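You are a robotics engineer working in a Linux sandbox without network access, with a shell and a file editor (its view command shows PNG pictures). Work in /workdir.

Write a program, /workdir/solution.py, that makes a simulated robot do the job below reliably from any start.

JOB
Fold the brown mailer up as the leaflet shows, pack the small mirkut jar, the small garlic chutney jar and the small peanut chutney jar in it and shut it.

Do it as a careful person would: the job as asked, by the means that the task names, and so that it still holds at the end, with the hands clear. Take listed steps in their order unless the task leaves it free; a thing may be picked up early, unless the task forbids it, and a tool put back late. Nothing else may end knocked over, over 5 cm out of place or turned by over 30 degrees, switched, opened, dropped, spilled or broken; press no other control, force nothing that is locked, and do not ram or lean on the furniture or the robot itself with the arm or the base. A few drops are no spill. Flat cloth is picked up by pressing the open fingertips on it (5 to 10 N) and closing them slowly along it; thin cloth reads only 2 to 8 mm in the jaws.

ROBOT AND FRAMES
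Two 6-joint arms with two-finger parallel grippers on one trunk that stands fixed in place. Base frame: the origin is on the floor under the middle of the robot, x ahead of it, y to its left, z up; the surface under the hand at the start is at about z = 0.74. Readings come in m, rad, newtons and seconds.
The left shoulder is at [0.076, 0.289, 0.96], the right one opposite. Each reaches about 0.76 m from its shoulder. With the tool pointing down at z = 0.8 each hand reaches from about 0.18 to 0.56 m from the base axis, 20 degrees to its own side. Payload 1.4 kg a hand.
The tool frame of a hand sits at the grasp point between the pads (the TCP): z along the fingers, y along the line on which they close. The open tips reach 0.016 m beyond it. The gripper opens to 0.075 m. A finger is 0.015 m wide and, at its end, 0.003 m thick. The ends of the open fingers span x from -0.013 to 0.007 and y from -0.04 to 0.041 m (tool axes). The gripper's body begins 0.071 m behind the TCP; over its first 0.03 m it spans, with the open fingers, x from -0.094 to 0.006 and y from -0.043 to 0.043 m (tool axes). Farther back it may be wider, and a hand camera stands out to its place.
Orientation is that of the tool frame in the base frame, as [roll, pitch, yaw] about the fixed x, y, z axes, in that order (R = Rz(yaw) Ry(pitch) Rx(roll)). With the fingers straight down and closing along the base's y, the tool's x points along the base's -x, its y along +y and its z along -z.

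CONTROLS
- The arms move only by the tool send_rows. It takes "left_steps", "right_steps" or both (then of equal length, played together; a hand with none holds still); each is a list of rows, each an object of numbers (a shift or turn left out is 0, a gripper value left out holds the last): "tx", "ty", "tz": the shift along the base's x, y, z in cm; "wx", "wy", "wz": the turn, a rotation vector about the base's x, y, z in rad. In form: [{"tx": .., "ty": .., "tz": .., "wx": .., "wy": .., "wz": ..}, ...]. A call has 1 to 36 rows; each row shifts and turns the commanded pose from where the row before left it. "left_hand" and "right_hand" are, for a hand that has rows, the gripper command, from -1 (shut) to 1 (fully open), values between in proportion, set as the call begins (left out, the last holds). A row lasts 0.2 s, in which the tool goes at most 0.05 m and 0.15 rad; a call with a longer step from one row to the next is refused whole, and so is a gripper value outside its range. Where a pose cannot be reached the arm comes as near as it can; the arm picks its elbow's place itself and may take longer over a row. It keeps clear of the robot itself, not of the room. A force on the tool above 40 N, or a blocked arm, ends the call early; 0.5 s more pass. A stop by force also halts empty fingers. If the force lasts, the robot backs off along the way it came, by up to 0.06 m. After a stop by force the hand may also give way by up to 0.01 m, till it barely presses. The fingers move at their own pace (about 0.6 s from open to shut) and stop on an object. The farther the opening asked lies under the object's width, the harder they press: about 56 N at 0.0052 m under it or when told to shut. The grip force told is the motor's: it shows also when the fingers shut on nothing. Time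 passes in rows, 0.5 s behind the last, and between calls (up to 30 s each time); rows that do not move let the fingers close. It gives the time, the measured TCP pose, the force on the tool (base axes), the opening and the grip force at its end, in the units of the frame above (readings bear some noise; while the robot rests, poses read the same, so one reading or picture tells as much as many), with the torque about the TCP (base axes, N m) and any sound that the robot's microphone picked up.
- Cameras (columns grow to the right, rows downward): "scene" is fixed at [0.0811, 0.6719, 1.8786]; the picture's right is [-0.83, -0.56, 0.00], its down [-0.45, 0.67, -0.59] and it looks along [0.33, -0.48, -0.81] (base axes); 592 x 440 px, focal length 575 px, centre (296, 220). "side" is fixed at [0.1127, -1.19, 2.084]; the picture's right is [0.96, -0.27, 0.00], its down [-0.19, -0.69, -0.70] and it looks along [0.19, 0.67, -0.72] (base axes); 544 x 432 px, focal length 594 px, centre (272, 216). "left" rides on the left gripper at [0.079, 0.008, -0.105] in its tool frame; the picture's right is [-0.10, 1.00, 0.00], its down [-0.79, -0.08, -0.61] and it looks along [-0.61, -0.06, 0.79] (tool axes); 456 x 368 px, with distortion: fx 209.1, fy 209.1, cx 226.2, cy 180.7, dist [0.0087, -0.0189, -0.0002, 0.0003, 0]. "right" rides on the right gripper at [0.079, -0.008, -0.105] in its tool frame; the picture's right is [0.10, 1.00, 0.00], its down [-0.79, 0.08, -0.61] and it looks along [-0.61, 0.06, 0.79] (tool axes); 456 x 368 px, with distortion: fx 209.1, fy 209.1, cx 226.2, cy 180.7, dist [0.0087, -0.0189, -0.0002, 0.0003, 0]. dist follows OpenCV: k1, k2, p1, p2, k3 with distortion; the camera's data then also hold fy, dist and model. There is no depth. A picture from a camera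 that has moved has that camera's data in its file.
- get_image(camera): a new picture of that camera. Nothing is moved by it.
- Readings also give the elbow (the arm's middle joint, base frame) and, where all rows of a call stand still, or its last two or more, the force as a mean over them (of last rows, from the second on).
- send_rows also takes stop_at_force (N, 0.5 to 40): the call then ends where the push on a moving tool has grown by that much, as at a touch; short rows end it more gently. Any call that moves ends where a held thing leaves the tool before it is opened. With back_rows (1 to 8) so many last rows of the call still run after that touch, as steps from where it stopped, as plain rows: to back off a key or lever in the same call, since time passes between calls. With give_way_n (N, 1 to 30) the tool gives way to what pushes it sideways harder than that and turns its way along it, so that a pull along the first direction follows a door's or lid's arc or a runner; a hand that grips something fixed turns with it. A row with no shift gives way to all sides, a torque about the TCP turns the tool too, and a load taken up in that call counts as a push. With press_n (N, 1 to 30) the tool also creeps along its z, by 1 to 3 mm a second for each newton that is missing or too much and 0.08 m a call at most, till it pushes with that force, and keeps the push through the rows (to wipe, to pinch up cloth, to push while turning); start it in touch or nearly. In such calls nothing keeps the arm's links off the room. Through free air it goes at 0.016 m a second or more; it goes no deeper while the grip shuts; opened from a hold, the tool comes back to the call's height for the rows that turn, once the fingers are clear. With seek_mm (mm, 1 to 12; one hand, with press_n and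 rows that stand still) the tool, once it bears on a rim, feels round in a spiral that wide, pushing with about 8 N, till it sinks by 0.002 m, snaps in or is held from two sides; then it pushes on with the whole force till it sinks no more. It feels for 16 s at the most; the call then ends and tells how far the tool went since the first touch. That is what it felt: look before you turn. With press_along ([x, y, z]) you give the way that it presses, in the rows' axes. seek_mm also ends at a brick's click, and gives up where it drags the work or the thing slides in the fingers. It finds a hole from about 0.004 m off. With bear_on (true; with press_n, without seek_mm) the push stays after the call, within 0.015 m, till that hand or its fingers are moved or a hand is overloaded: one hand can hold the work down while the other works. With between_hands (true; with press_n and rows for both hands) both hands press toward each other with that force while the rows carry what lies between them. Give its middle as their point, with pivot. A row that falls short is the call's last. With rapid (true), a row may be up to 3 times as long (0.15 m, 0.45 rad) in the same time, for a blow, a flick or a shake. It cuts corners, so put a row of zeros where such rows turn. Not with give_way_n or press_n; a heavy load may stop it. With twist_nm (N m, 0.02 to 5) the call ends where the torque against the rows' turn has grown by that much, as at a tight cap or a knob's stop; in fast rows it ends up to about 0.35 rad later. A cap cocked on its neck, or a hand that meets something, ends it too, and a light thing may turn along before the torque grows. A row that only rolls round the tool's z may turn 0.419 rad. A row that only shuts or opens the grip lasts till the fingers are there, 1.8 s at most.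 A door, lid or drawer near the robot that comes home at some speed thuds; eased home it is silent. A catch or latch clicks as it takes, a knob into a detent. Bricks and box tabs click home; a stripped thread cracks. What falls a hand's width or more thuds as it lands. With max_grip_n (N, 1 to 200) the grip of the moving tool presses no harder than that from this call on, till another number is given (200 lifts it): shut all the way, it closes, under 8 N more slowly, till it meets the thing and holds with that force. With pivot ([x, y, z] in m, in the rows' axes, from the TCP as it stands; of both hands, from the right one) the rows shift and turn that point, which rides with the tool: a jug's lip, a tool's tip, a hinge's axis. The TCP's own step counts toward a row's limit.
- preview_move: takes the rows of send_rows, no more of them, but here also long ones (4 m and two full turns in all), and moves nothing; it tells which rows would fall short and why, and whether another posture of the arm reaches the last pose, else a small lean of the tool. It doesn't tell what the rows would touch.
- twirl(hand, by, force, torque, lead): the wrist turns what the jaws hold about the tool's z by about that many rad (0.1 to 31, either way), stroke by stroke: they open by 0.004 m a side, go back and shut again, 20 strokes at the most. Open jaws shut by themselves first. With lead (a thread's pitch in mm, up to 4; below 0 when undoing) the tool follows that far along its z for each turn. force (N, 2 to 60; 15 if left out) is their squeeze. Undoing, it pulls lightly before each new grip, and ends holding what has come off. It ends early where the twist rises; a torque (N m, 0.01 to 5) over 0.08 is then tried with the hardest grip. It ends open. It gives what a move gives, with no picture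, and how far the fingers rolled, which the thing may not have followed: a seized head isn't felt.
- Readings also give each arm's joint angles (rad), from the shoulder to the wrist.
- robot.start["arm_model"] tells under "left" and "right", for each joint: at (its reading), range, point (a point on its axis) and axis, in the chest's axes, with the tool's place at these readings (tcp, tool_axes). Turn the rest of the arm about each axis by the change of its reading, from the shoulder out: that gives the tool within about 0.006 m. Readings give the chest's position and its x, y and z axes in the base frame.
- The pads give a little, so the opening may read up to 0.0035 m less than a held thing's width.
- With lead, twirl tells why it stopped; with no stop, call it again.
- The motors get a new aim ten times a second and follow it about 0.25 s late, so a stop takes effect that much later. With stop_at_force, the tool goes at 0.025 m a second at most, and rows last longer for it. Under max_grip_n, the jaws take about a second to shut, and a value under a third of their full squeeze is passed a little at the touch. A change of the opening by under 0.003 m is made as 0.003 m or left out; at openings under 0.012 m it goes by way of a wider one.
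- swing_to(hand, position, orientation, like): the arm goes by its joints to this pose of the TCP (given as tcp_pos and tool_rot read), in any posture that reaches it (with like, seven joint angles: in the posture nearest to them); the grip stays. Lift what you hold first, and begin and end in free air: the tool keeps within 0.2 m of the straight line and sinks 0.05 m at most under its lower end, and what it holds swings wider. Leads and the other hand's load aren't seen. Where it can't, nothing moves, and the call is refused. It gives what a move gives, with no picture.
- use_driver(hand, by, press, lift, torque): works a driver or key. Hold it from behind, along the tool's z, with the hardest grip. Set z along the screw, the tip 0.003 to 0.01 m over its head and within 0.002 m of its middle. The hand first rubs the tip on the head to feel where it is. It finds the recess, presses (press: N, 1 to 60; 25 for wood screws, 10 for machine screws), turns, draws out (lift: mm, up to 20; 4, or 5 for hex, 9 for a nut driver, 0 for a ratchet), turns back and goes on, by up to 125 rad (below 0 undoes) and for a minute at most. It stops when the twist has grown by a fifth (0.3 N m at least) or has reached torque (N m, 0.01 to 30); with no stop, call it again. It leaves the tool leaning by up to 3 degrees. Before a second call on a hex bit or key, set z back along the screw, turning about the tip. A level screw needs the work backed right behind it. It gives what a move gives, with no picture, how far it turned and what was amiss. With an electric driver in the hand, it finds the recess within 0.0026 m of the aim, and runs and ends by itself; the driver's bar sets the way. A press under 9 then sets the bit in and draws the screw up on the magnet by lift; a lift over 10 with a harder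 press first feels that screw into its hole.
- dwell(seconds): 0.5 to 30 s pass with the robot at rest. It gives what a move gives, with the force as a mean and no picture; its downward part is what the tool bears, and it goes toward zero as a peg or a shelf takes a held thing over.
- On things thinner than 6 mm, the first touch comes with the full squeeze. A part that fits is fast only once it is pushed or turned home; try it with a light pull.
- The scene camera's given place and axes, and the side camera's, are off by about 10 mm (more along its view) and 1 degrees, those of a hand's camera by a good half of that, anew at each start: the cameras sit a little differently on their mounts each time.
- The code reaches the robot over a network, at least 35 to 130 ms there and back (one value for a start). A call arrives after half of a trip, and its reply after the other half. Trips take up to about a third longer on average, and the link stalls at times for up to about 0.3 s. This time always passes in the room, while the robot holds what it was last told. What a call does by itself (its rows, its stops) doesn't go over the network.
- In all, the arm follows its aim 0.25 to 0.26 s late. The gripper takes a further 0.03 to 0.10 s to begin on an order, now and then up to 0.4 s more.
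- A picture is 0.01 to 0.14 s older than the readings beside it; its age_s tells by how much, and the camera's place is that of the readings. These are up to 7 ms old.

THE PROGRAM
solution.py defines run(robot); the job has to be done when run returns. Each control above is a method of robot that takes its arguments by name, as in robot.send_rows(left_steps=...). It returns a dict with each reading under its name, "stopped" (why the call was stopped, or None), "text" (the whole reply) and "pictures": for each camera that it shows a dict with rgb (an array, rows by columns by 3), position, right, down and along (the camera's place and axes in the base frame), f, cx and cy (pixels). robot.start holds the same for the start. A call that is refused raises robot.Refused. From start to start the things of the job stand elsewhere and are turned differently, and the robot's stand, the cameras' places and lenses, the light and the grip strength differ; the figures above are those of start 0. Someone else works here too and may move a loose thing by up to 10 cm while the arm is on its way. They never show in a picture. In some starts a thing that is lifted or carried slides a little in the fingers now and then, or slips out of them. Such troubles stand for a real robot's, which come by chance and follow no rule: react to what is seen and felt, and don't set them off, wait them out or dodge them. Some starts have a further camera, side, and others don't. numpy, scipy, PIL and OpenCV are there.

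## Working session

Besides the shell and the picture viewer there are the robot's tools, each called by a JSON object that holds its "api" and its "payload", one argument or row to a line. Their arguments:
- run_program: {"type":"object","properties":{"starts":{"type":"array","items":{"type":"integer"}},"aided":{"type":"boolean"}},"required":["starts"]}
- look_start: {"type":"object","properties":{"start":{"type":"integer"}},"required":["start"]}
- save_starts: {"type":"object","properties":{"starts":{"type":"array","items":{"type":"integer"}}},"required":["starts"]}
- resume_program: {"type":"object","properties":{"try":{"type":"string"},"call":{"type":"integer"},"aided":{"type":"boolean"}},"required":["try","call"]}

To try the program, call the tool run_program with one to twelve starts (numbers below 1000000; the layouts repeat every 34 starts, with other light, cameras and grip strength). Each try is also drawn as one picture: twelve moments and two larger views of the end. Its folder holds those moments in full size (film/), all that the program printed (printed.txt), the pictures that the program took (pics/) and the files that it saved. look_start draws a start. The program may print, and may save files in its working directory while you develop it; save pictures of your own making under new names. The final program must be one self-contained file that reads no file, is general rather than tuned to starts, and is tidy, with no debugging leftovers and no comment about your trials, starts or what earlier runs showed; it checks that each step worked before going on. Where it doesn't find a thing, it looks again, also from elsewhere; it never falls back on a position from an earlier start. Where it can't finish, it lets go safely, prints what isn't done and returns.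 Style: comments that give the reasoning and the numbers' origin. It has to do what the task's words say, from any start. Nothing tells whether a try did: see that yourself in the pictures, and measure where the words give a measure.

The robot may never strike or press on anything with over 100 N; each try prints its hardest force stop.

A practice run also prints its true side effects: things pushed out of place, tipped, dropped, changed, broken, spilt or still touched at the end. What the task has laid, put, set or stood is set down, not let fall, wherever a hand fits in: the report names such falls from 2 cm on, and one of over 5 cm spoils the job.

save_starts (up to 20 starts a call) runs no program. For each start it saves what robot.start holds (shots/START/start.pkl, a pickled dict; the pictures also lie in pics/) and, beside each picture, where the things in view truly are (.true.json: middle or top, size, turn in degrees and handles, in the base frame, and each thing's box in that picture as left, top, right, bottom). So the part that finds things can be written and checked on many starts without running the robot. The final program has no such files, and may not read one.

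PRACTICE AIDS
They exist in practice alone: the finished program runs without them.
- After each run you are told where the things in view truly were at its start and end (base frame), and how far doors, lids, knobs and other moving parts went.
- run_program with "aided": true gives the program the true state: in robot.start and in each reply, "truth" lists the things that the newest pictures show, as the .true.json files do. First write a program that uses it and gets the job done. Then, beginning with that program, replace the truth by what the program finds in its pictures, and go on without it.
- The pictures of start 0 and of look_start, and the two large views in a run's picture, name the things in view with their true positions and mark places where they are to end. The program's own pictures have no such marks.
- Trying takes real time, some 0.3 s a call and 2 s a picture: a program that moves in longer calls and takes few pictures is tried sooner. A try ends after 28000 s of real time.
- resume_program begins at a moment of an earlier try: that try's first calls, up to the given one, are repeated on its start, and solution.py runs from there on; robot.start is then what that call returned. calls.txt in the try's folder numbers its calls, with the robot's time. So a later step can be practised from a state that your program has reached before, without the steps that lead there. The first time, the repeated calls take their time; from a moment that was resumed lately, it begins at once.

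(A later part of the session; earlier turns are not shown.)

{"api": "run_program", "payload": {
  "starts": [0],
  "aided": true
}}

```text
start 0: the program ran to its end; ended at 45 s after 41 calls; force stops 0; side effects: gift box is still touched; picture: runs/012_start0/film.png
truly, at the start (base frame, m): brown mailer middle [0.384, 0.118, 0.741], turned -84.0 degrees; small mirkut jar middle [0.551, -0.104, 0.766], turned -152.0 degrees; brown mailer inside top [0.388, 0.118, 0.743], turned -84.0 degrees; small garlic chutney jar middle [0.563, -0.185, 0.766], turned -152.0 degrees; small peanut chutney jar middle [0.575, -0.266, 0.766], turned -152.0 degrees; brown mailer front wall middle [0.295, 0.108, 0.741], turned to 0.0 degrees (shut 90.0, open 0.0); brown mailer right front ear middle [0.309, -0.011, 0.741], turned to -0.0 degrees (shut 90.0, open 0.0); brown mailer right outer wall middle [0.398, -0.014, 0.741], turned to -0.0 degrees (shut 90.0, open 0.0); brown mailer left front ear middle [0.283, 0.228, 0.741], turned to -0.0 degrees (shut 90.0, open 0.0); brown mailer right wall top middle [0.402, -0.05, 0.741], turned to 0.0 degrees (shut 90.0, open 0.0); brown mailer back wall middle [0.474, 0.127, 0.741], turned to -0.0 degrees (shut 90.0, open 0.0); brown mailer left outer wall middle [0.37, 0.249, 0.741], turned to -0.0 degrees (shut 90.0, open 0.0); brown mailer right back ear middle [0.485, 0.008, 0.741], turned to 0.0 degrees (shut 90.0, open 0.0); rice tin middle [0.365, -0.585, 0.762], turned -90.0 degrees; brown mailer right inner wall middle [0.406, -0.086, 0.741], turned to 0.0 degrees (shut 90.0, open 0.0); brown mailer left wall top middle [0.366, 0.286, 0.741], turned to 0.0 degrees (shut 90.0, open 0.0)
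truly, at the end (base frame, m): brown mailer middle [0.386, 0.116, 0.741], turned -83.0 degrees; small mirkut jar middle [0.551, -0.104, 0.766], turned -152.0 degrees; brown mailer inside top [0.39, 0.117, 0.743], turned -83.0 degrees; small garlic chutney jar middle [0.563, -0.185, 0.766], turned -152.0 degrees; small peanut chutney jar middle [0.575, -0.266, 0.766], turned -152.0 degrees; brown mailer left outer wall middle [0.371, 0.247, 0.742], turned to 0.0 degrees (shut 90.0, open 0.0); brown mailer left back ear middle [0.46, 0.246, 0.742], turned to 0.0 degrees (shut 90.0, open 0.0); brown mailer front wall middle [0.297, 0.106, 0.742], turned to 0.3 degrees (shut 90.0, open 0.0); brown mailer right front ear middle [0.312, -0.013, 0.742], turned to 0.0 degrees (shut 90.0, open 0.0); brown mailer left wall top middle [0.366, 0.284, 0.742], turned to -0.0 degrees (shut 90.0, open 0.0); brown mailer back wall middle [0.475, 0.127, 0.741], turned to 0.0 degrees (shut 90.0, open 0.0); brown mailer left inner wall middle [0.362, 0.32, 0.742], turned to -0.0 degrees (shut 90.0, open 0.0); brown mailer left front ear middle [0.284, 0.225, 0.742], turned to 0.0 degrees (shut 90.0, open 0.0); brown mailer right outer wall middle [0.401, -0.015, 0.742], turned to -0.0 degrees (shut 90.0, open 0.0); brown mailer left lid wing middle [0.55, 0.248, 0.742], turned to 0.0 degrees (shut 90.0, open 0.0); brown mailer right wall top middle [0.406, -0.051, 0.742], turned to 0.0 degrees (shut 90.0, open 0.0)
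truly, parts that move: brown mailer front wall turns from 90 (shut) to 0 (open) degrees: 0 at the start, 0 to 0.3 on the way, 0.3 at the end; brown mailer right front ear turns from 90 (shut) to 0 (open) degrees: -0 at the start, -0 to -0 on the way, 0 at the end; brown mailer right outer wall turns from 90 (shut) to 0 (open) degrees: -0 at the start, -0 to -0 on the way, -0 at the end; brown mailer left front ear turns from 90 (shut) to 0 (open) degrees: -0 at the start, -0 to -0 on the way, 0 at the end; brown mailer right wall top turns from 90 (shut) to 0 (open) degrees: 0 at the start, 0 to 0 on the way, 0 at the end; brown mailer back wall turns from 90 (shut) to 0 (open) degrees: -0 at the start, -0 to -0 on the way, 0 at the end; brown mailer left outer wall turns from 90 (shut) to 0 (open) degrees: -0 at the start, -0 to -0 on the way, 0 at the end; brown mailer right back ear turns from 90 (shut) to 0 (open) degrees: 0 at the start, 0 to 0 on the way, 0 at the end
[[  0.7  -9.8   1.7]
 [-10.   -0.7   0.1]
 [ -0.   -1.7  -9.8]]
[7] down: (384,118,0) y6 t0 
    l tip[32.3 83.9  4. ] lag[ -2.5   0.5 -33.9][ 2.3 -0.7 -0.6] F[-6.8  6.9 22.3] g0.0
    r tip[-93.9 -58.6   8.1] lag[-0.2 -1.3 -3.6][-0.2 -0.1  0.2] F[-0.6  0.6  0.4] g75.0
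[9] push: (385,117,0) y7 t0 
    r tip[-83.5 -59.6   5.3] lag[11.4  1.8  0.1][ 0.7 -2.2 -0.1] F[-3.1 -2.9  2.1] g75.0
[10] a10: (385,117,0) y7 t0 
    r tip[-83.2 -59.7   6.9] lag[10.   1.9  8.5][ 0.7 -2.1 -0.1] F[-0.3  1.1 -1.3] g75.0
[11] a25: (386,117,0) y7 t0 
    r tip[-74.8 -56.4  23.7] lag[ 4.9 -1.1  4.7][-0.3 -1.   0.1] F[ 0.1 -0.6 -1. ] g75.0
[13] a45: (386,117,0) y7 t0 
    r tip[-64.3 -57.6  38.7] lag[ 4.8 -0.2  4.6][-0.1 -1.   0.1] F[-0.1 -1.1 -1.1] g75.0
[14] a60: (386,117,0) y7 t0 
    r tip[-52.  -55.9  51.7] lag[ 3.4 -1.9 -0.2][-0.7 -0.4 -0. ] F[-1.4 -1.5 -0.4] g75.0
[16] a80: (386,117,0) y7 t0 
[18]   rel: (386,117,0) y7 t0 
[21] a95: (386,117,0) y7 t0 
[23]   rel: (386,117,0) y7 t0 
[26] a110: (386,117,0) y7 t0 
[28]   rel: (386,117,0) y7 t0 
[31] a125: (386,117,0) y7 t0 
[34]   rel: (386,117,0) y7 t0 
[45] 7s: (386,116,0) y7 t0
```

```bash
cd /workdir && ls && wc -l src/*.py tools/*
```

```text
__pycache__
cache
pics
runs
shots
solution.py
src
start0
tools
v
   91 src/a_base.py
   77 src/b_mailer.py
  175 src/c_view.py
  186 src/d_arm.py
   71 src/e_setup.py
   24 tools/calfit.py
   36 tools/calfit2.py
   65 tools/dbg.py
   70 tools/dev.py
   50 tools/fingerfit.py
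   45 tools/kin.py
    2 tools/mk.sh
   51 tools/model.py
   54 tools/pnp.py
   23 tools/sheet.py
   29 tools/tmpl.py
 1049 total
```

```bash
cd /workdir && cat src/a_base.py src/b_mailer.py src/d_arm.py
```

```text
"""Fold a flat roll-end mailer, pack three jars in it and shut it.

Lengths are in metres unless a name or comment says mm; angles that describe the
mailer or the lean of a hand are in degrees. Poses are 4 x 4 matrices.
"""
import cv2
import numpy as np
from scipy.optimize import least_squares
from scipy.spatial.transform import Rotation

X, Y, Z = np.eye(3)
TABLE = 0.74      # height of the work surface
ROW = 0.2         # seconds that a row of send_rows lasts
MAX_GAP = 0.075   # the gripper's full opening
TIP = 0.016       # the fingertips reach this far beyond the TCP


class Unfinished(Exception):
    """A step could not be done; the text says which."""


# ---------------------------------------------------------------- geometry

def unit(v):
    v = np.asarray(v, float)
    return v / np.linalg.norm(v, axis=-1, keepdims=True)


def exp(w):
    """Rotation matrix of a rotation vector."""
    return cv2.Rodrigues(np.asarray(w, float))[0]


def log(R):
    """Rotation vector of a rotation matrix."""
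    return Rotation.from_matrix(R[:3, :3]).as_rotvec()


def turn(axis, degrees):
    return exp(np.asarray(axis, float) * np.radians(degrees))


def pose(R=np.eye(3), p=(0, 0, 0)):
    T = np.eye(4)
    T[:3, :3], T[:3, 3] = R, p
    return T


def inverse(T):
    return pose(T[:3, :3].T, -T[:3, :3].T @ T[:3, 3])


def apply(T, points):
    return np.asarray(points, float) @ T[:3, :3].T + T[:3, 3]


def about(point, R):
    """The motion that turns by R about a point."""
    return pose(R, point - R @ point)


def nudged(T, x):
    """T shifted by x[:3] and turned in place by x[3:]."""
    return pose(exp(x[3:6]) @ T[:3, :3], T[:3, 3] + x[:3])


def offset(A, B):
    """The six numbers by which B has to be nudged to become A."""
    return np.r_[A[:3, 3] - B[:3, 3], log(A[:3, :3] @ B[:3, :3].T)]


def on_table(x, y, yaw):
    return pose(turn(Z, yaw), (x, y, TABLE))


def yaw_of(T):
    return np.degrees(np.arctan2(T[1, 0], T[0, 0]))


def mm(*v):
    return np.array(v, float) / 1000


def ramp(v, low, high):
    return np.clip((v - low) / (high - low), 0, 1)


def jacobian(f, x, r):
    return np.column_stack([(f(x + 1e-5 * e) - r) / 1e-5 for e in np.eye(len(x))])


# ---------------------------------------------------------------- the mailer
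# The mailer's frame has its origin under the middle of the bottom panel, x toward the
# lid, y to the left. All figures are the die-cut's dimensions in mm, as it lies flat.

CARD = 0.003  # thickness


class Panel:
    def __init__(self, parent, crease, outward, outline):
        self.parent = parent
        self.crease = mm(*crease, 1.5)       # creases run in the card's middle plane
        self.outward = np.asarray(outward, float)
        self.axis = np.cross(outward, Z)     # a positive angle folds the panel up
        self.outline = np.array([mm(x, y, 1.5) for x, y in outline])


def cut_panels():
    def whole(half):
        return half + [(x, -y) for x, y in half[::-1]]

    panels = {
        'bottom': Panel(None, (0, 0), X, whole([(-56.5, 98.2), (56.5, 98.2)])),
        'front': Panel('bottom', (-56.5, 0), -X,
                       whole([(-113, 4), (-116, 8), (-123.5, 11.5), (-123.5, 95), (-56.5, 95)])),
        'back': Panel('bottom', (56.5, 0), X, whole([(56.5, 95), (123.5, 95)])),
        'lid': Panel('back', (123.5, 0), X, whole([(123.5, 87.7), (234, 87.7)])),
        'tuck': Panel('lid', (234, 0), X, whole([(234, 83), (276, 83), (285, 80), (292.5, 73.5), (296, 63)])),
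    }
    ear = [(60.5, 95), (60.5, 144), (64, 147.5), (106, 147.5), (119.8, 123), (121.7, 95)]
    wing = [(127, 87.7), (131, 104), (140, 119), (155, 133), (174, 145.5), (208, 145.5), (228, 87.7)]
    for side, s in (('left', 1), ('right', -1)):
        for name, parent, crease, outline in (
                ('front ear', 'front', 95, [(-x, y) for x, y in ear]),
                ('back ear', 'back', 95, ear),
                ('outer', 'bottom', 98.2, [(-58, 98.2), (-58, 165.5), (58, 165.5), (58, 98.2)]),
                ('rim', side + ' outer', 165.3, [(-54, 165.3), (-54, 172), (54, 172), (54, 165.3)]),
                ('inner', side + ' rim', 172, [(-54, 172), (-51, 237), (51, 237), (54, 172)]),
                ('wing', 'lid', 87.7, wing)):
            panels[f'{side} {name}'] = Panel(parent, (0, s * crease), s * Y, [(x, s * y) for x, y in outline])
    return panels


PANELS = cut_panels()


def fold(angles):
    """For each panel, the motion from its flat place to its folded one."""
    frames = {'bottom': np.eye(4)}
    for name, panel in PANELS.items():
        if panel.parent:
            frames[name] = frames[panel.parent] @ about(panel.crease, turn(panel.axis, angles.get(name, 0)))
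    return frames


def cut_edges(step=5):
    """Points along the flat blank's outer edge, their outward normals and their panels."""
    polygons = {name: (p.outline[:, :2] * 1000).astype('f') for name, p in PANELS.items()}
    points, normals, owners = [], [], []
    for name, polygon in polygons.items():
        sense = np.sign(cv2.contourArea(polygon, True))
        for a, b in zip(polygon, np.roll(polygon, -1, 0)):
            normal = sense * unit([b[1] - a[1], a[0] - b[0]])
            n = max(1, int(np.linalg.norm(b - a) / step))
            for t in (np.arange(n) + 0.5) / n:
                p = a + t * (b - a)
                # Slits narrower than 6 mm show no clean table colour.
                if all(cv2.pointPolygonTest(other, tuple(map(float, p + normal * d)), False) < 0
                       for other in polygons.values() for d in (1, 6)):
                    points.append(mm(*p, 1.5))
                    normals.append([*normal, 0])
                    owners.append(name)
    return np.array(points), np.array(normals), np.array(owners)


EDGE_POINTS, EDGE_NORMALS, EDGE_OWNERS = cut_edges()


# ---------------------------------------------------------------- arms

class Arm:
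    """One arm's kinematics, with the errors of its readings.

    The readings come from the motors. The true tool pose follows from them by an offset
    in each joint and a small shift of the arm's foot; both are fitted to pictures.
    """
    JOINTS = [0, 1, 3, 4, 5, 6]  # the third of the seven readings is a fixed link

    def __init__(self, side, start):
        model, chest = start['arm_model'][side], np.array(start['chest position'])
        self.side = side
        self.rest = np.array(model['at'])[self.JOINTS]
        self.limits = np.array(model['range'])[self.JOINTS]
        self.pivots = np.array(model['point'])[self.JOINTS] + chest
        self.axes = unit(np.array(model['axis'])[self.JOINTS])
        self.rest_tool = pose(Rotation.from_matrix(np.array(model['tool_axes']).T).as_matrix(),
                              model['tcp'] + chest)
        self.errors = np.zeros(12)
        self.sightings = []
        self.read(start)
        self.mount = inverse(self.reading) @ given_pose(start['pictures'][side])
        self.resync()

    def read(self, reply):
        def get(name):
            return np.array(reply[f'{self.side}_{name}'])
        self.reading = pose(Rotation.from_euler('xyz', get('tool_rot')).as_matrix(), get('tcp_pos'))
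        self.q = get('joint angles')[self.JOINTS]
        self.gap = float(get('finger_gap'))
        self.force = get('ft_force')

    def resync(self):
        """Take the arm's place as its command, as the robot does after a stop."""
        self.command, self.command_q = self.reading, self.q

    def chain(self, q):
        """Tool pose, and each joint's pivot and axis, at these joint angles."""
        T, pivots, axes = np.eye(4), [], []
        for pivot, axis, angle in zip(self.pivots, self.axes, q - self.rest):
            pivots.append(T[:3, :3] @ pivot + T[:3, 3])
            axes.append(T[:3, :3] @ axis)
            T = T @ about(pivot, exp(axis * angle))
        return T @ self.rest_tool, np.array(pivots), np.array(axes)

    def solve(self, T, q):
        """Joint angles near q for the tool pose T, and by how much they miss it (m)."""
        for _ in range(40):
            now, pivots, axes = self.chain(q)
            miss = offset(T, now) * [1, 1, 1, 0.2, 0.2, 0.2]  # a radian counts as 0.2 m
            if np.linalg.norm(miss) < 2e-5:
                break
            J = np.vstack([np.cross(axes, now[:3, 3] - pivots).T, 0.2 * axes.T])
            step = J.T @ np.linalg.solve(J @ J.T + 2e-5 * np.eye(6), miss)
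            q = np.clip(q + step * min(1, 0.4 / np.abs(step).max()), *self.limits.T)
        return q, np.linalg.norm(miss)

    def foot(self, errors):
        return pose(p=errors[6:9]) @ about(self.pivots[0], exp(errors[9:]))

    def true(self, reading, q, errors=None):
        errors = self.errors if errors is None else errors
        return self.foot(errors) @ self.chain(q + errors[:6])[0] @ inverse(self.chain(q)[0]) @ reading

    @property
    def tool(self):
        """Where the tool truly is."""
        return self.true(self.reading, self.q)

    @property
    def aim(self):
        """Where the tool would be if it did not trail its command."""
        return self.true(self.command, self.command_q)

    def command_for(self, T, q):
        """The command that truly gives T, its joint angles, and the miss if out of reach."""
        flexed = inverse(self.foot(self.errors)) @ T
        limits = self.limits
        self.limits = limits + self.errors[:6, None] + [0.02, -0.02]
        q, miss = self.solve(flexed, q + self.errors[:6])
        self.limits = limits
        q = q - self.errors[:6]
        return self.chain(q)[0], q, miss

    def calibrate(self):
        """Fit the errors to the camera poses sighted so far."""
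        # Expected sizes: 2 degrees a joint; 20 mm and 1 degree at the foot.
        expected = np.r_[[0.035] * 6, [0.02] * 3, 0.015, 0.015, 0.03]

        def misses(errors):
            return np.concatenate([weight @ offset(seen, self.true(reading, q, errors) @ self.mount)
                                   for reading, q, seen, weight in self.sightings] + [errors / expected])
        self.errors = least_squares(misses, self.errors, loss='soft_l1', f_scale=2, x_scale=1e-2, xtol=1e-4).x


def hand(point, heading=0, lean=0, spin=0, at=(0, 0, TIP)):
    """A tool pose that has the tool point `at` on `point`.

    The fingers point down, swung by `lean` toward `heading`. With spin 0 the camera
    trails and the fingers close across the heading; spin turns the tool about its own
    axis, anticlockwise as seen from above.
    """
    R = turn(Z, heading) @ turn(Y, -lean) @ turn(Z, spin) @ np.diag([-1.0, 1.0, -1.0])
    return pose(R, np.asarray(point, float) - R @ np.asarray(at, float))


def blend(A, B, t):
    return nudged(A, t * offset(B, A))


class Rig:
    """The robot, moved and seen in true coordinates."""

    def __init__(self, robot):
        self.robot = robot
        self.arms = {side: Arm(side, robot.start) for side in ('left', 'right')}
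        self.left, self.right = self.arms.values()
        self.fixed = {name: given_pose(picture) for name, picture in robot.start['pictures'].items()
                      if name not in self.arms}
        self.reply = robot.start

    def look(self, camera):
        picture = self.robot.get_image(camera=camera)['pictures'][camera]
        if camera in self.fixed:
            return View(picture, self.fixed[camera])
        arm = self.arms[camera]
        return View(picture, arm.tool @ arm.mount)

    def take(self, reply):
        self.reply = reply
        for arm in self.arms.values():
            arm.read(reply)

    def move(self, paths, speed=0.15, hold=0, gaps=None, **options):
        """Lead each arm of `paths` through its poses, in step; False if it was stopped."""
        paths = {arm: [path] if isinstance(path, np.ndarray) else list(path) for arm, path in paths.items()}
        tracks = {arm: [arm.aim] for arm in paths}
        for k in range(max(map(len, paths.values()))):
            legs = {arm: (tracks[arm][-1], path[k] if k < len(path) else tracks[arm][-1])
                    for arm, path in paths.items()}
            spans = np.array([offset(b, a) for a, b in legs.values()])
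            # A row may turn 0.15 rad; slow moves also turn more slowly.
            n = max(np.linalg.norm(spans[:, :3], axis=1).max() / (speed * ROW),
                    np.linalg.norm(spans[:, 3:], axis=1).max() / min(0.135, 0.05 + speed))
            n = max(1, int(np.ceil(n - 0.01)))
            for arm, (a, b) in legs.items():
                tracks[arm] += [blend(a, b, (i + 1) / n) for i in range(n)]
        plans = {arm: [(arm.command, arm.command_q)] for arm in paths}
        for poses in zip(*[track[1:] for track in tracks.values()]):
            goals = [arm.command_for(T, plans[arm][-1][1])[1] for arm, T in zip(paths, poses)]
            # Near the edge of its reach an arm swings more than the path asks: add rows there.
            spans = np.array([offset(arm.chain(q)[0], plans[arm][-1][0]) for arm, q in zip(paths, goals)])
            n = int(np.ceil(max(np.linalg.norm(spans[:, :3], axis=1).max() / 0.049,
                                np.linalg.norm(spans[:, 3:], axis=1).max() / 0.148, 1)))
            for arm, q in zip(paths, goals):
                begin, end = plans[arm][-1][0], arm.chain(q)[0]
                plans[arm] += [(blend(begin, end, (i + 1) / n), q) for i in range(n)]
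        for plan in plans.values():
            plan += plan[-1:] * hold
        return self.play(plans, gaps or {}, options)

    def play(self, plans, gaps, options):
        count = len(next(iter(plans.values()))) - 1
        for first in range(0, count, 36):
            last, call = min(first + 36, count), dict(options)
            for arm, plan in plans.items():
                steps = [offset(plan[i + 1][0], plan[i][0]) * [100, 100, 100, 1, 1, 1] for i in range(first, last)]
                call[arm.side + '_steps'] = [dict(zip(('tx', 'ty', 'tz', 'wx', 'wy', 'wz'), np.round(s, 6).tolist()))
                                             for s in steps]
                if arm in gaps:
                    call[arm.side + '_hand'] = float(np.clip(2 * gaps[arm] / MAX_GAP - 1, -1, 1))
            self.take(self.robot.send_rows(**call))
            for arm, plan in plans.items():
                arm.command, arm.command_q = plan[last]
            if self.reply['stopped']:
                for arm in plans:
                    arm.resync()
                return False
        return True

    def grip(self, gaps, hold=3, **options):
        """Set the openings of these arms and wait for the fingers."""
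        return self.move({arm: [] for arm in gaps}, hold=hold, gaps=gaps, **options)
```

```bash
cd /workdir && cat src/c_view.py src/e_setup.py tools/dbg.py tools/mk.sh tools/sheet.py
```

```text
# ---------------------------------------------------------------- pictures

def sample(image, uv):
    """Bilinear samples of an image; NaN outside it."""
    grid = uv.reshape(-1, uv.shape[-2], 2).astype('f')
    values = cv2.remap(image, grid[..., 0], grid[..., 1], cv2.INTER_LINEAR,
                       borderMode=cv2.BORDER_CONSTANT, borderValue=(np.nan,) * 3)
    return values.reshape(uv.shape[:-1] + image.shape[2:])


def given_pose(picture):
    axes = np.column_stack([picture['right'], picture['down'], picture['along']])
    return pose(Rotation.from_matrix(axes).as_matrix(), picture['position'])


def peak(response, positions, width):
    """Strength and sub-sample position of each row's highest peak."""
    top = response.max(1)
    near = np.abs(np.arange(response.shape[1]) - response.argmax(1)[:, None]) < width
    weight = np.maximum(response - 0.5 * top[:, None], 0) * near
    return top, (weight * positions).sum(1) / (weight.sum(1) + 1e-9)


class View:
    """A picture with the best known pose of its camera."""

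    def __init__(self, picture, T):
        self.picture, self.T = picture, T
        self.rgb = cv2.GaussianBlur(picture['rgb'].astype('f'), (0, 0), 0.7)
        red, green, _ = cv2.split(self.rgb)
        # Red less green over brightness hardly depends on the light: about +0.1 on the
        # card, -0.1 on the table and 0 on the robot, the tray and the walls.
        self.warmth = (red - green) / (self.rgb.sum(-1) + 15)

    def project(self, points, T=None):
        cam = self.picture
        v = apply(inverse(self.T if T is None else T), points)
        depth = np.maximum(v[..., 2], 1e-4)
        a, b = v[..., 0] / depth, v[..., 1] / depth
        if 'dist' in cam:
            k1, k2, p1, p2, k3 = cam['dist']
            r = np.minimum(a * a + b * b, 2.5)  # the lens model holds inside the picture only
            g = 1 + r * (k1 + r * (k2 + r * k3))
            a, b = a * g + 2 * p1 * a * b + p2 * (r + 2 * a * a), b * g + p1 * (r + 2 * b * b) + 2 * p2 * a * b
        uv = np.stack([cam['cx'] + cam['f'] * a, cam['cy'] + cam.get('fy', cam['f']) * b], -1)
        return np.clip(uv, -5000, 5000)

    def rays(self, uv):
        cam = self.picture
        K = np.array([[cam['f'], 0, cam['cx']], [0, cam.get('fy', cam['f']), cam['cy']], [0, 0, 1]], float)
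        flat = cv2.undistortPoints(np.array(uv, float).reshape(-1, 1, 2), K,
                                   np.array(cam.get('dist', [0] * 5), float))[:, 0]
        return unit(np.c_[flat, np.ones(len(flat))]) @ self.T[:3, :3].T

    def on_level(self, uv, z):
        """Where the rays through these pixels meet the level z."""
        rays = self.rays(uv)
        return self.T[:3, 3] + rays * ((z - self.T[2, 3]) / rays[:, 2])[:, None]

    def across(self, points, tangents, outward, T=None):
        """Pixels of edge points, and unit pixel normals that point to the outward side."""
        uv = self.project(points, T)
        t = self.project(points + 1e-4 * tangents, T) - uv
        n = np.c_[t[:, 1], -t[:, 0]] / (np.linalg.norm(t, axis=1)[:, None] + 1e-12)
        return uv, n * np.sign(((self.project(points + 1e-4 * outward, T) - uv) * n).sum(1))[:, None]


def search_blank(view, yaws=range(-180, 180, 4)):
    """Pose of the flat blank in one picture and the share of it that matched.

    The picture is drawn as a map of the table, and the die-cut is slid over that map:
    it should cover card, with table all round it.
    """
    cell, half = 0.005, 66  # 0.33 m either way holds the blank and its margin
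    xs, ys = np.arange(-0.1, 1.1, cell), np.arange(-0.6, 0.85, cell)
    ground = np.stack(np.broadcast_arrays(xs[None], ys[:, None], TABLE), -1)
    warmth = np.nan_to_num(sample(view.warmth, view.project(ground)))
    card = (ramp(warmth, 0.03, 0.06) * ramp(warmth, 0.20, 0.16)).astype('f')  # redder is wood
    table = ramp(warmth, -0.015, -0.045).astype('f')
    best = (-np.inf, None)
    for yaw in yaws:
        inside = np.zeros((2 * half + 1,) * 2, 'f')
        for panel in PANELS.values():
            corners = (panel.outline @ turn(Z, yaw).T)[:, :2] / cell + half
            cv2.fillPoly(inside, [np.round(corners * 16).astype('i')], 1, shift=4)
        margin = cv2.dilate(inside, np.ones((9, 9))) - inside
        score = (cv2.filter2D(card, -1, inside - 1.5 * margin, borderType=cv2.BORDER_CONSTANT)
                 + cv2.filter2D(table, -1, margin - 1.5 * inside, borderType=cv2.BORDER_CONSTANT))
        score /= inside.sum() + margin.sum()
        j, i = np.unravel_index(score.argmax(), score.shape)
        if score[j, i] > best[0]:
            best = (score[j, i], on_table(xs[i], ys[j], yaw))
    return best[1], best[0]


def sight_blank(view, box, T, reaches=(12, 8, 5, 3, 3)):
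    """Camera pose from the flat blank's outline, beginning at T.

    Returns the pose and the square root of its information matrix, or None if too
    little of the outline fits. reaches: how many pixels each round searches.
    """
    points, normals = apply(box, EDGE_POINTS), EDGE_NORMALS @ box[:3, :3].T
    # A near edge ends at the card's underside, a far edge at its upper side.
    points[:, 2] -= CARD / 2 * np.sign(((T[:3, 3] - points) * normals).sum(1))
    first, slack = T, np.diag(1 / np.r_[[0.02] * 3, [0.06] * 3] ** 2)
    for reach in reaches:
        uv, n = view.across(points, np.cross(Z, normals), normals, T)
        s = np.arange(-reach - 3, reach + 3.1, 0.5)
        v = sample(view.warmth, uv[:, None] + s[:, None] * n[:, None])
        step = np.where((v[:, :-12] > 0.04) & (v[:, 12:] < -0.02), v[:, 4:-8] - v[:, 8:-4], 0)
        strength, shift = peak(np.nan_to_num(step), s[6:-6], 5)
        ok = strength > 0.025
        if ok.sum() < 70:
            return None
        found = uv + shift[:, None] * n
        for _ in range(4):
            def misses(x):
                return ((view.project(points[ok], nudged(T, x)) - found[ok]) * n[ok]).sum(1)
            r = misses(np.zeros(6))
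            J, w = jacobian(misses, np.zeros(6), r), 1 / (1 + (5 * r / reach) ** 2)
            information = J.T @ (J * w[:, None]) + slack
            T = nudged(T, -np.linalg.solve(information, J.T @ (w * r) + slack @ offset(T, first)))
    if np.mean(np.abs(r) < 1) < 0.75:
        return None
    # Edges are good to about 0.6 px; the joints' play adds some 0.3 mm and 2 mrad.
    spread = 0.36 * np.linalg.inv(information) + np.diag(np.r_[[3e-4] * 3, [2e-3] * 3] ** 2)
    return T, np.linalg.cholesky(np.linalg.inv(spread)).T


def finger_outline():
    """Points, tangents and outward directions of the open fingers' outline (tool frame),
    as the hand's camera sees it: up the pad's slanted edge, over the tip, down the back."""
    corners = np.array([mm(-38.1, 0, -30), mm(-5.9, 0, 16), mm(7.3, 0, 16),
                        mm(7.3, 2.7, 16), mm(7.3, 7.4, -11), mm(7.3, 16.9, -34)]) + MAX_GAP / 2 * Y
    rows = []
    for s in (1, -1):
        c = corners * [1, s, 1]
        for a, b, n, out in zip(c, c[1:], (12, 3, 2, 8, 12), (-s * Y, -s * Y, Z, s * Y, s * Y)):
            rows += [(a + t * (b - a), unit(b - a), out) for t in np.linspace(0, 1, n + 2)[1:-1]]
    return [np.array(column) for column in zip(*rows)]


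def sight_fingers(pictures, mount):
    """The camera's pose on the tool, from the dark open fingers in its own pictures.

    The mean of several pictures blurs all but the fingers. mount is the given pose,
    which is good to about 5 mm and half a degree.
    """
    view = View(pictures[0], mount)
    points, tangents, outward = finger_outline()
    mean = np.mean([p['rgb'] for p in pictures], 0).astype('f')
    light = np.log(cv2.GaussianBlur(mean, (0, 0), 0.6).max(-1) + 10)
    soft = cv2.GaussianBlur(light, (0, 0), 1.0)
    shifts = np.stack(np.meshgrid(*[np.arange(-27, 28, 1.5)] * 2), -1).reshape(-1, 1, 2)
    best = (-np.inf, None)
    for closer in np.arange(-0.015, 0.016, 0.003):
        uv, n = view.across(points, tangents, outward, mount @ pose(p=closer * Z))
        contrast = sample(soft, shifts + uv + 2.5 * n) - sample(soft, shifts + uv - 2.5 * n)
        score = np.nansum(np.clip(contrast, -0.3, 0.4), 1)
        if score.max() > best[0]:
            sideways = -shifts[score.argmax(), 0] * (0.125 - closer) / view.picture['f']  # fingers at 0.125 m
            best = (score.max(), np.r_[mount[:3, :3] @ np.r_[sideways, closer], 0, 0, 0])
    x = best[1]
    for reach in (5, 3, 2):
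        uv, n = view.across(points, tangents, outward, nudged(mount, x))
        s = np.arange(-reach - 1, reach + 1.1, 0.25)
        v = np.exp(sample(light, uv[:, None] + s[:, None] * n[:, None]))
        strength, shift = peak(np.nan_to_num((v[:, 8:] - v[:, :-8]) / v.mean(1)[:, None]), s[4:-4], 6)
        found, ok = uv + shift[:, None] * n, strength > 0.15
        x = least_squares(lambda x: np.r_[((view.project(points, nudged(mount, x)) - found) * n).sum(1) * ok / 0.4,
                                          x / np.r_[[0.005] * 3, [0.008] * 3]],
                          x, loss='soft_l1', x_scale=1e-3).x
    return nudged(mount, x)


# ---------------------------------------------------------------- finding the blank

def sign(arm):
    return 1 if arm.side == 'left' else -1


def parked(arm):
    """A high pose beside the work, clear of the other arm and of the cameras' view."""
    return hand((0.30, sign(arm) * 0.42, 0.97), heading=sign(arm) * 10)


def find_blank(rig):
    """The flat blank's pose by the fixed cameras, or None."""
    found = [search_blank(rig.look(camera)) for camera in rig.fixed]
    box, share = max(found, key=lambda f: f[1])
    return box if share > 0.35 else None


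def viewpoints(arm, box):
    """Poses from which the hand's camera sees most of the blank, with every joint in
    a different place each time, so that their errors can be told apart."""
    s, shoulder = sign(arm), arm.pivots[0]
    middle = apply(box, mm(30, 0, 0))
    bearing = np.degrees(np.arctan2(*(middle - shoulder)[1::-1]))
    far = np.clip(np.linalg.norm((middle - shoulder)[:2]), 0.30, 0.47)
    for swing, radius, height, heading, lean, spin in (
            (0, far - 0.06, 0.17, 0, 0, 0), (22, far + 0.0, 0.10, -70, 15, 0), (12, far + 0.03, 0.07, -30, 35, 70),
            (-3, far + 0.05, 0.10, 0, 25, -60), (-14, far - 0.03, 0.12, 30, 15, 20), (5, far - 0.12, 0.09, -10, 10, 0)):
        angle = np.radians(bearing + s * swing)
        point = np.r_[shoulder[:2] + radius * np.array([np.cos(angle), np.sin(angle)]), TABLE + height]
        yield hand(point, bearing + s * heading, lean, s * spin)


def calibrate_arm(rig, arm, box):
    """Sight the blank from several postures; the number of sightings that worked."""
    pictures = []
    for T in viewpoints(arm, box):
        if arm.command_for(T, arm.command_q)[2] > 0.03:
            continue
        rig.move({arm: T}, speed=0.22, hold=2, gaps={arm: MAX_GAP})
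        view = rig.look(arm.side)
        pictures.append(view.picture)
        begin = view.T
        if len(arm.sightings) < 2:  # still up to some 40 px off: match the whole shape first
            seen, _ = search_blank(view, yaw_of(box) + np.arange(-10, 11, 2))
            begin = box @ inverse(seen) @ view.T
        sighting = sight_blank(view, box, begin)
        if sighting:
            arm.sightings.append((arm.reading, arm.q, *sighting))
            arm.calibrate()
    arm.mount = sight_fingers(pictures, arm.mount)
    arm.calibrate()
    return len(arm.sightings)


def calibrate(rig):
    """Bring both arms and the fixed cameras into one frame, that of the flat blank."""
    rig.move({arm: parked(arm) for arm in rig.arms.values()}, speed=0.22, hold=1)
    box = find_blank(rig)
    for camera in rig.fixed:
        view = rig.look(camera)
        seen, _ = search_blank(view, yaw_of(box) + np.arange(-6, 7, 1.5))
        sighting = sight_blank(view, box, box @ inverse(seen) @ view.T)
        if sighting:
            rig.fixed[camera] = sighting[0]
    for arm in rig.arms.values():
        calibrate_arm(rig, arm, box)
        rig.move({arm: parked(arm)}, speed=0.22)
    return box


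# ---------------------------------------------------------------- DEV ONLY
import pickle, os, time
np.set_printoptions(precision=1,suppress=True,linewidth=200)
SH={'front wall':'F','back wall':'B','right front ear':'rfe','left front ear':'lfe','right back ear':'rbe','left back ear':'lbe','right outer wall':'rO','right wall top':'rT','right inner wall':'rI','left outer wall':'lO','left wall top':'lT','left inner wall':'lI','lid':'L','right lid wing':'rW','left lid wing':'lW','tuck flap':'T'}
LONG={'F':'front','B':'back','rfe':'right front ear','lfe':'left front ear','rbe':'right back ear','lbe':'left back ear','rO':'right outer','rT':'right rim','rI':'right inner','lO':'left outer','lT':'left rim','lI':'left inner','L':'lid','rW':'right wing','lW':'left wing','T':'tuck'}
class G: n=0; gauge=np.eye(4); ang={}; seen={}
_take=Rig.take
def take(self,reply):
    _take(self,reply)
    for t in reply.get('truth',[]): G.seen[t['name']]=t
    extra={k:v for k,v in reply.items() if not any(k.endswith(e) for e in ('stopped','text','_pos','_rot','force','moment','_gap','angles','elbow','z of','position','axes','truth','pictures','arm_model')) and k!='t'}
    if extra: print('   extra',extra)
    if reply.get('stopped'): print('   STOP',reply['stopped'])
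Rig.take=take
def truth(rig): return {t['name']:t for t in rig.reply.get('truth',[])}
def true_box(rig):
    m=truth(rig).get('brown mailer') or G.seen['brown mailer']; return G.gauge@on_table(*m['centre'][:2],m['yaw']+90)
def true_angles(rig): return {LONG[v]:G.seen['brown mailer '+k]['now'] for k,v in SH.items() if 'brown mailer '+k in G.seen}
def say(rig,tag='',*arms,box=None):
    T=truth(rig); o=f"[{rig.reply['t']:.0f}] {tag}: "
    if 'brown mailer' in T: m=T['brown mailer']; o+=f"({m['centre'][0]*1e3:.0f},{m['centre'][1]*1e3:.0f},{m['centre'][2]*1e3-741:.0f}) y{m['yaw']+90:.0f} t{m['tilt']} "
    o+=' '.join(f"{v}={T['brown mailer '+k]['now']:.0f}" for k,v in SH.items() if 'brown mailer '+k in T and abs(T['brown mailer '+k]['now'])>1.5)
    for a in arms:
        b=true_box(rig) if box is None else box; e=offset(a.aim,a.tool); Rb=b[:3,:3]
        o+=f"\n    {a.side[0]} tip{apply(inverse(b)@a.tool,[0,0,TIP])*1e3} lag{e[:3]@Rb*1e3}{np.degrees(e[3:]@Rb)} F{a.force@Rb} g{a.gap*1e3:.1f}"
    print(o)
def snap(rig,tag,cams=('scene','side','left','right'),box=None):
    out={};Ts={}
    for c in cams:
        if c not in rig.fixed and c not in rig.arms: continue
        r=rig.robot.get_image(camera=c); out[c]=r['pictures'][c]; Ts[c]=rig.fixed[c] if c in rig.fixed else rig.arms[c].tool@rig.arms[c].mount
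        if 'truth' in r:
            rig.reply['truth']=r['truth']
            for t in r['truth']: G.seen[t['name']]=t
    d=dict(pics=out,Ts=Ts,last={k:v for k,v in rig.reply.items() if k!='pictures'},tools={s:(a.tool,a.gap) for s,a in rig.arms.items()},gauge=G.gauge,ang=true_angles(rig))
    if box is not None: d['centre']=box[:3,3]+[0,0,.04]; d['box']=box
    elif G.seen: d['box']=true_box(rig)
    pickle.dump(d,open(f'snap_{G.n:02d}_{tag.replace(" ","_")}.pkl','wb')); G.n+=1
def startno(): return os.getcwd().split('start')[-1].split('_')[0]
def setup(robot):
    "calibrated rig, cached per start"
    rig=Rig(robot); rig.take(robot.start); f=f'/workdir/cache/cal{startno()}.pkl'
    if os.path.exists(f):
        box,rig.fixed,c=pickle.load(open(f,'rb'))
        for s,a in rig.arms.items(): a.errors,a.mount,a.sightings=c[s]
    else:
        box=calibrate(rig); data=(box,rig.fixed,{s:(a.errors,a.mount,a.sightings) for s,a in rig.arms.items()})
        pickle.dump(data,open('cal.pkl','wb'))
        try: pickle.dump(data,open(f,'wb'))
        except OSError as e: print(e)
        for a in rig.arms.values(): print(a.side,len(a.sightings),np.degrees(a.errors[:6]),a.errors[6:9]*1e3,np.degrees(a.errors[9:]))
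    if 'truth' in robot.start:
        m=[t for t in robot.start['truth'] if t['name']=='brown mailer'][0]; G.gauge=box@inverse(on_table(*m['centre'][:2],m['yaw']+90))
    return rig,box

_cf=Arm.command_for
def command_for(self,T,q):
    o=_cf(self,T,q); G.miss=max(getattr(G,'miss',0),o[2]); return o
Arm.command_for=command_for
_mv=Rig.move
def move(self,*a,**k):
    G.miss=0; o=_mv(self,*a,**k)
    if G.miss>0.002: print(f'   MISS {G.miss*1e3:.0f} mm')
    return o
Rig.move=move
#!/bin/bash
cd /workdir; cat src/*.py tools/dbg.py - > solution.py; python3 -m py_compile solution.py
"sheet.py RUN cams [idx range] : contact sheet of snaps -> v/s.png ; cam may be 'scene:zoom' (crop about box)"
import sys,glob,pickle,cv2,numpy as np
run=sorted(glob.glob(f'/workdir/runs/{sys.argv[1]}*'))[-1] if sys.argv[1]!='last' else sorted(glob.glob('/workdir/runs/*'))[-1]
cams=sys.argv[2].split(','); fs=sorted(glob.glob(run+'/snap_*.pkl'))
if len(sys.argv)>3 and sys.argv[3]!='all': fs=[fs[i] for i in eval('np.r_['+sys.argv[3]+']') if i<len(fs)]
cols=int(sys.argv[4]) if len(sys.argv)>4 else 4
W=int(sys.argv[5]) if len(sys.argv)>5 else 400
H=int(W*0.8); tiles=[]; c0=np.array([.4,.1,.77])
for f in fs:
    d=pickle.load(open(f,'rb'))
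    for t in d['last'].get('truth',[]):
        if t['name']=='brown mailer': c0=np.array(t['centre'])+[0,0,.04]
    if 'centre' in d: c0=d['centre']
    for c in cams:
        if c not in d['pics']: continue
        p=d['pics'][c]; im=p['rgb'][:,:,::-1]
        if c in('scene','side'):
            v=c0-p['position']; z=v@p['along']; u=p['cx']+p['f']*(v@p['right'])/z; w=p['cy']+p['f']*(v@p['down'])/z
            k=W/(p['f']*0.52/z); im=cv2.warpAffine(np.ascontiguousarray(im),np.array([[k,0,W/2-k*u],[0,k,H/2-k*w]]),(W,H),flags=cv2.INTER_CUBIC)
        else: im=cv2.resize(im[::-1,::-1],(W,H),interpolation=cv2.INTER_CUBIC)
        im=np.ascontiguousarray(im); cv2.putText(im,f.split('snap_')[1][:-4]+' '+c,(3,13),0,0.45,(0,255,255),1,cv2.LINE_AA); tiles.append(im)
while len(tiles)%cols: tiles.append(np.zeros_like(tiles[0]))
cv2.imwrite('/workdir/v/s.png',np.vstack([np.hstack(tiles[i:i+cols]) for i in range(0,len(tiles),cols)]))
```

```bash
cd /workdir && sed -n '/^def run/,$p' solution.py; cat runs/012_start0/printed.txt | tail -40; python3 tools/sheet.py last scene,right all 4 400
```

```text
def run(robot):
    rig,box=setup(robot); L,R=rig.left,rig.right
    H=lambda p,*a,**k: box@hand(mm(*p),*a,**k)
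    pad=mm(0,37.5,16)
    rig.move({L:H((30,85,40),-60,20,60),R:H((-135,-60,60),0,10,90,at=pad*[1,1,1])},gaps={L:0,R:MAX_GAP})
    print(R.aim[:3,:3]*10)
    rig.move({L:H((30,85,-30),-60,20,60),R:H((-131,-60,-2),0,10,90,at=pad)},speed=.05,hold=1); say(rig,'down',L,R); snap(rig,'down')
    def arc(a,r,lean=10,lift=0): return H((-56.5-r*np.cos(np.radians(a)),-60,lift+r*np.sin(np.radians(a))),0,lean,90,at=pad)
    rig.move({R:arc(0,50,lift=-1)},speed=.03,hold=1); say(rig,'push',R)
    for a in (10,25,45,60):
        rig.move({R:arc(a,52)},speed=.04,hold=1); say(rig,f'a{a}',R); snap(rig,f'a{a}',('right','left'))
    for a in (80,95,110,125):
        rig.move({R:arc(a,52)},speed=.04,hold=1); say(rig,f'a{a}'); snap(rig,f'a{a}',('right','left'))
        rig.move({R:arc(30,75)},speed=.06,hold=1); say(rig,'  rel')
        rig.move({R:arc(a-15,52)},speed=.08)
    rig.move({R:arc(30,75)},speed=.06,hold=35); say(rig,'7s')
[[  0.7  -9.8   1.7]
 [-10.   -0.7   0.1]
 [ -0.   -1.7  -9.8]]
[7] down: (384,118,0) y6 t0 
    l tip[32.3 83.9  4. ] lag[ -2.5   0.5 -33.9][ 2.3 -0.7 -0.6] F[-6.8  6.9 22.3] g0.0
    r tip[-93.9 -58.6   8.1] lag[-0.2 -1.3 -3.6][-0.2 -0.1  0.2] F[-0.6  0.6  0.4] g75.0
[9] push: (385,117,0) y7 t0 
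    r tip[-83.5 -59.6   5.3] lag[11.4  1.8  0.1][ 0.7 -2.2 -0.1] F[-3.1 -2.9  2.1] g75.0
[10] a10: (385,117,0) y7 t0 
    r tip[-83.2 -59.7   6.9] lag[10.   1.9  8.5][ 0.7 -2.1 -0.1] F[-0.3  1.1 -1.3] g75.0
[11] a25: (386,117,0) y7 t0 
    r tip[-74.8 -56.4  23.7] lag[ 4.9 -1.1  4.7][-0.3 -1.   0.1] F[ 0.1 -0.6 -1. ] g75.0
[13] a45: (386,117,0) y7 t0 
    r tip[-64.3 -57.6  38.7] lag[ 4.8 -0.2  4.6][-0.1 -1.   0.1] F[-0.1 -1.1 -1.1] g75.0
[14] a60: (386,117,0) y7 t0 
    r tip[-52.  -55.9  51.7] lag[ 3.4 -1.9 -0.2][-0.7 -0.4 -0. ] F[-1.4 -1.5 -0.4] g75.0
[16] a80: (386,117,0) y7 t0 
[18]   rel: (386,117,0) y7 t0 
[21] a95: (386,117,0) y7 t0 
[23]   rel: (386,117,0) y7 t0 
[26] a110: (386,117,0) y7 t0 
[28]   rel: (386,117,0) y7 t0 
[31] a125: (386,117,0) y7 t0 
[34]   rel: (386,117,0) y7 t0 
[45] 7s: (386,116,0) y7 t0 
```

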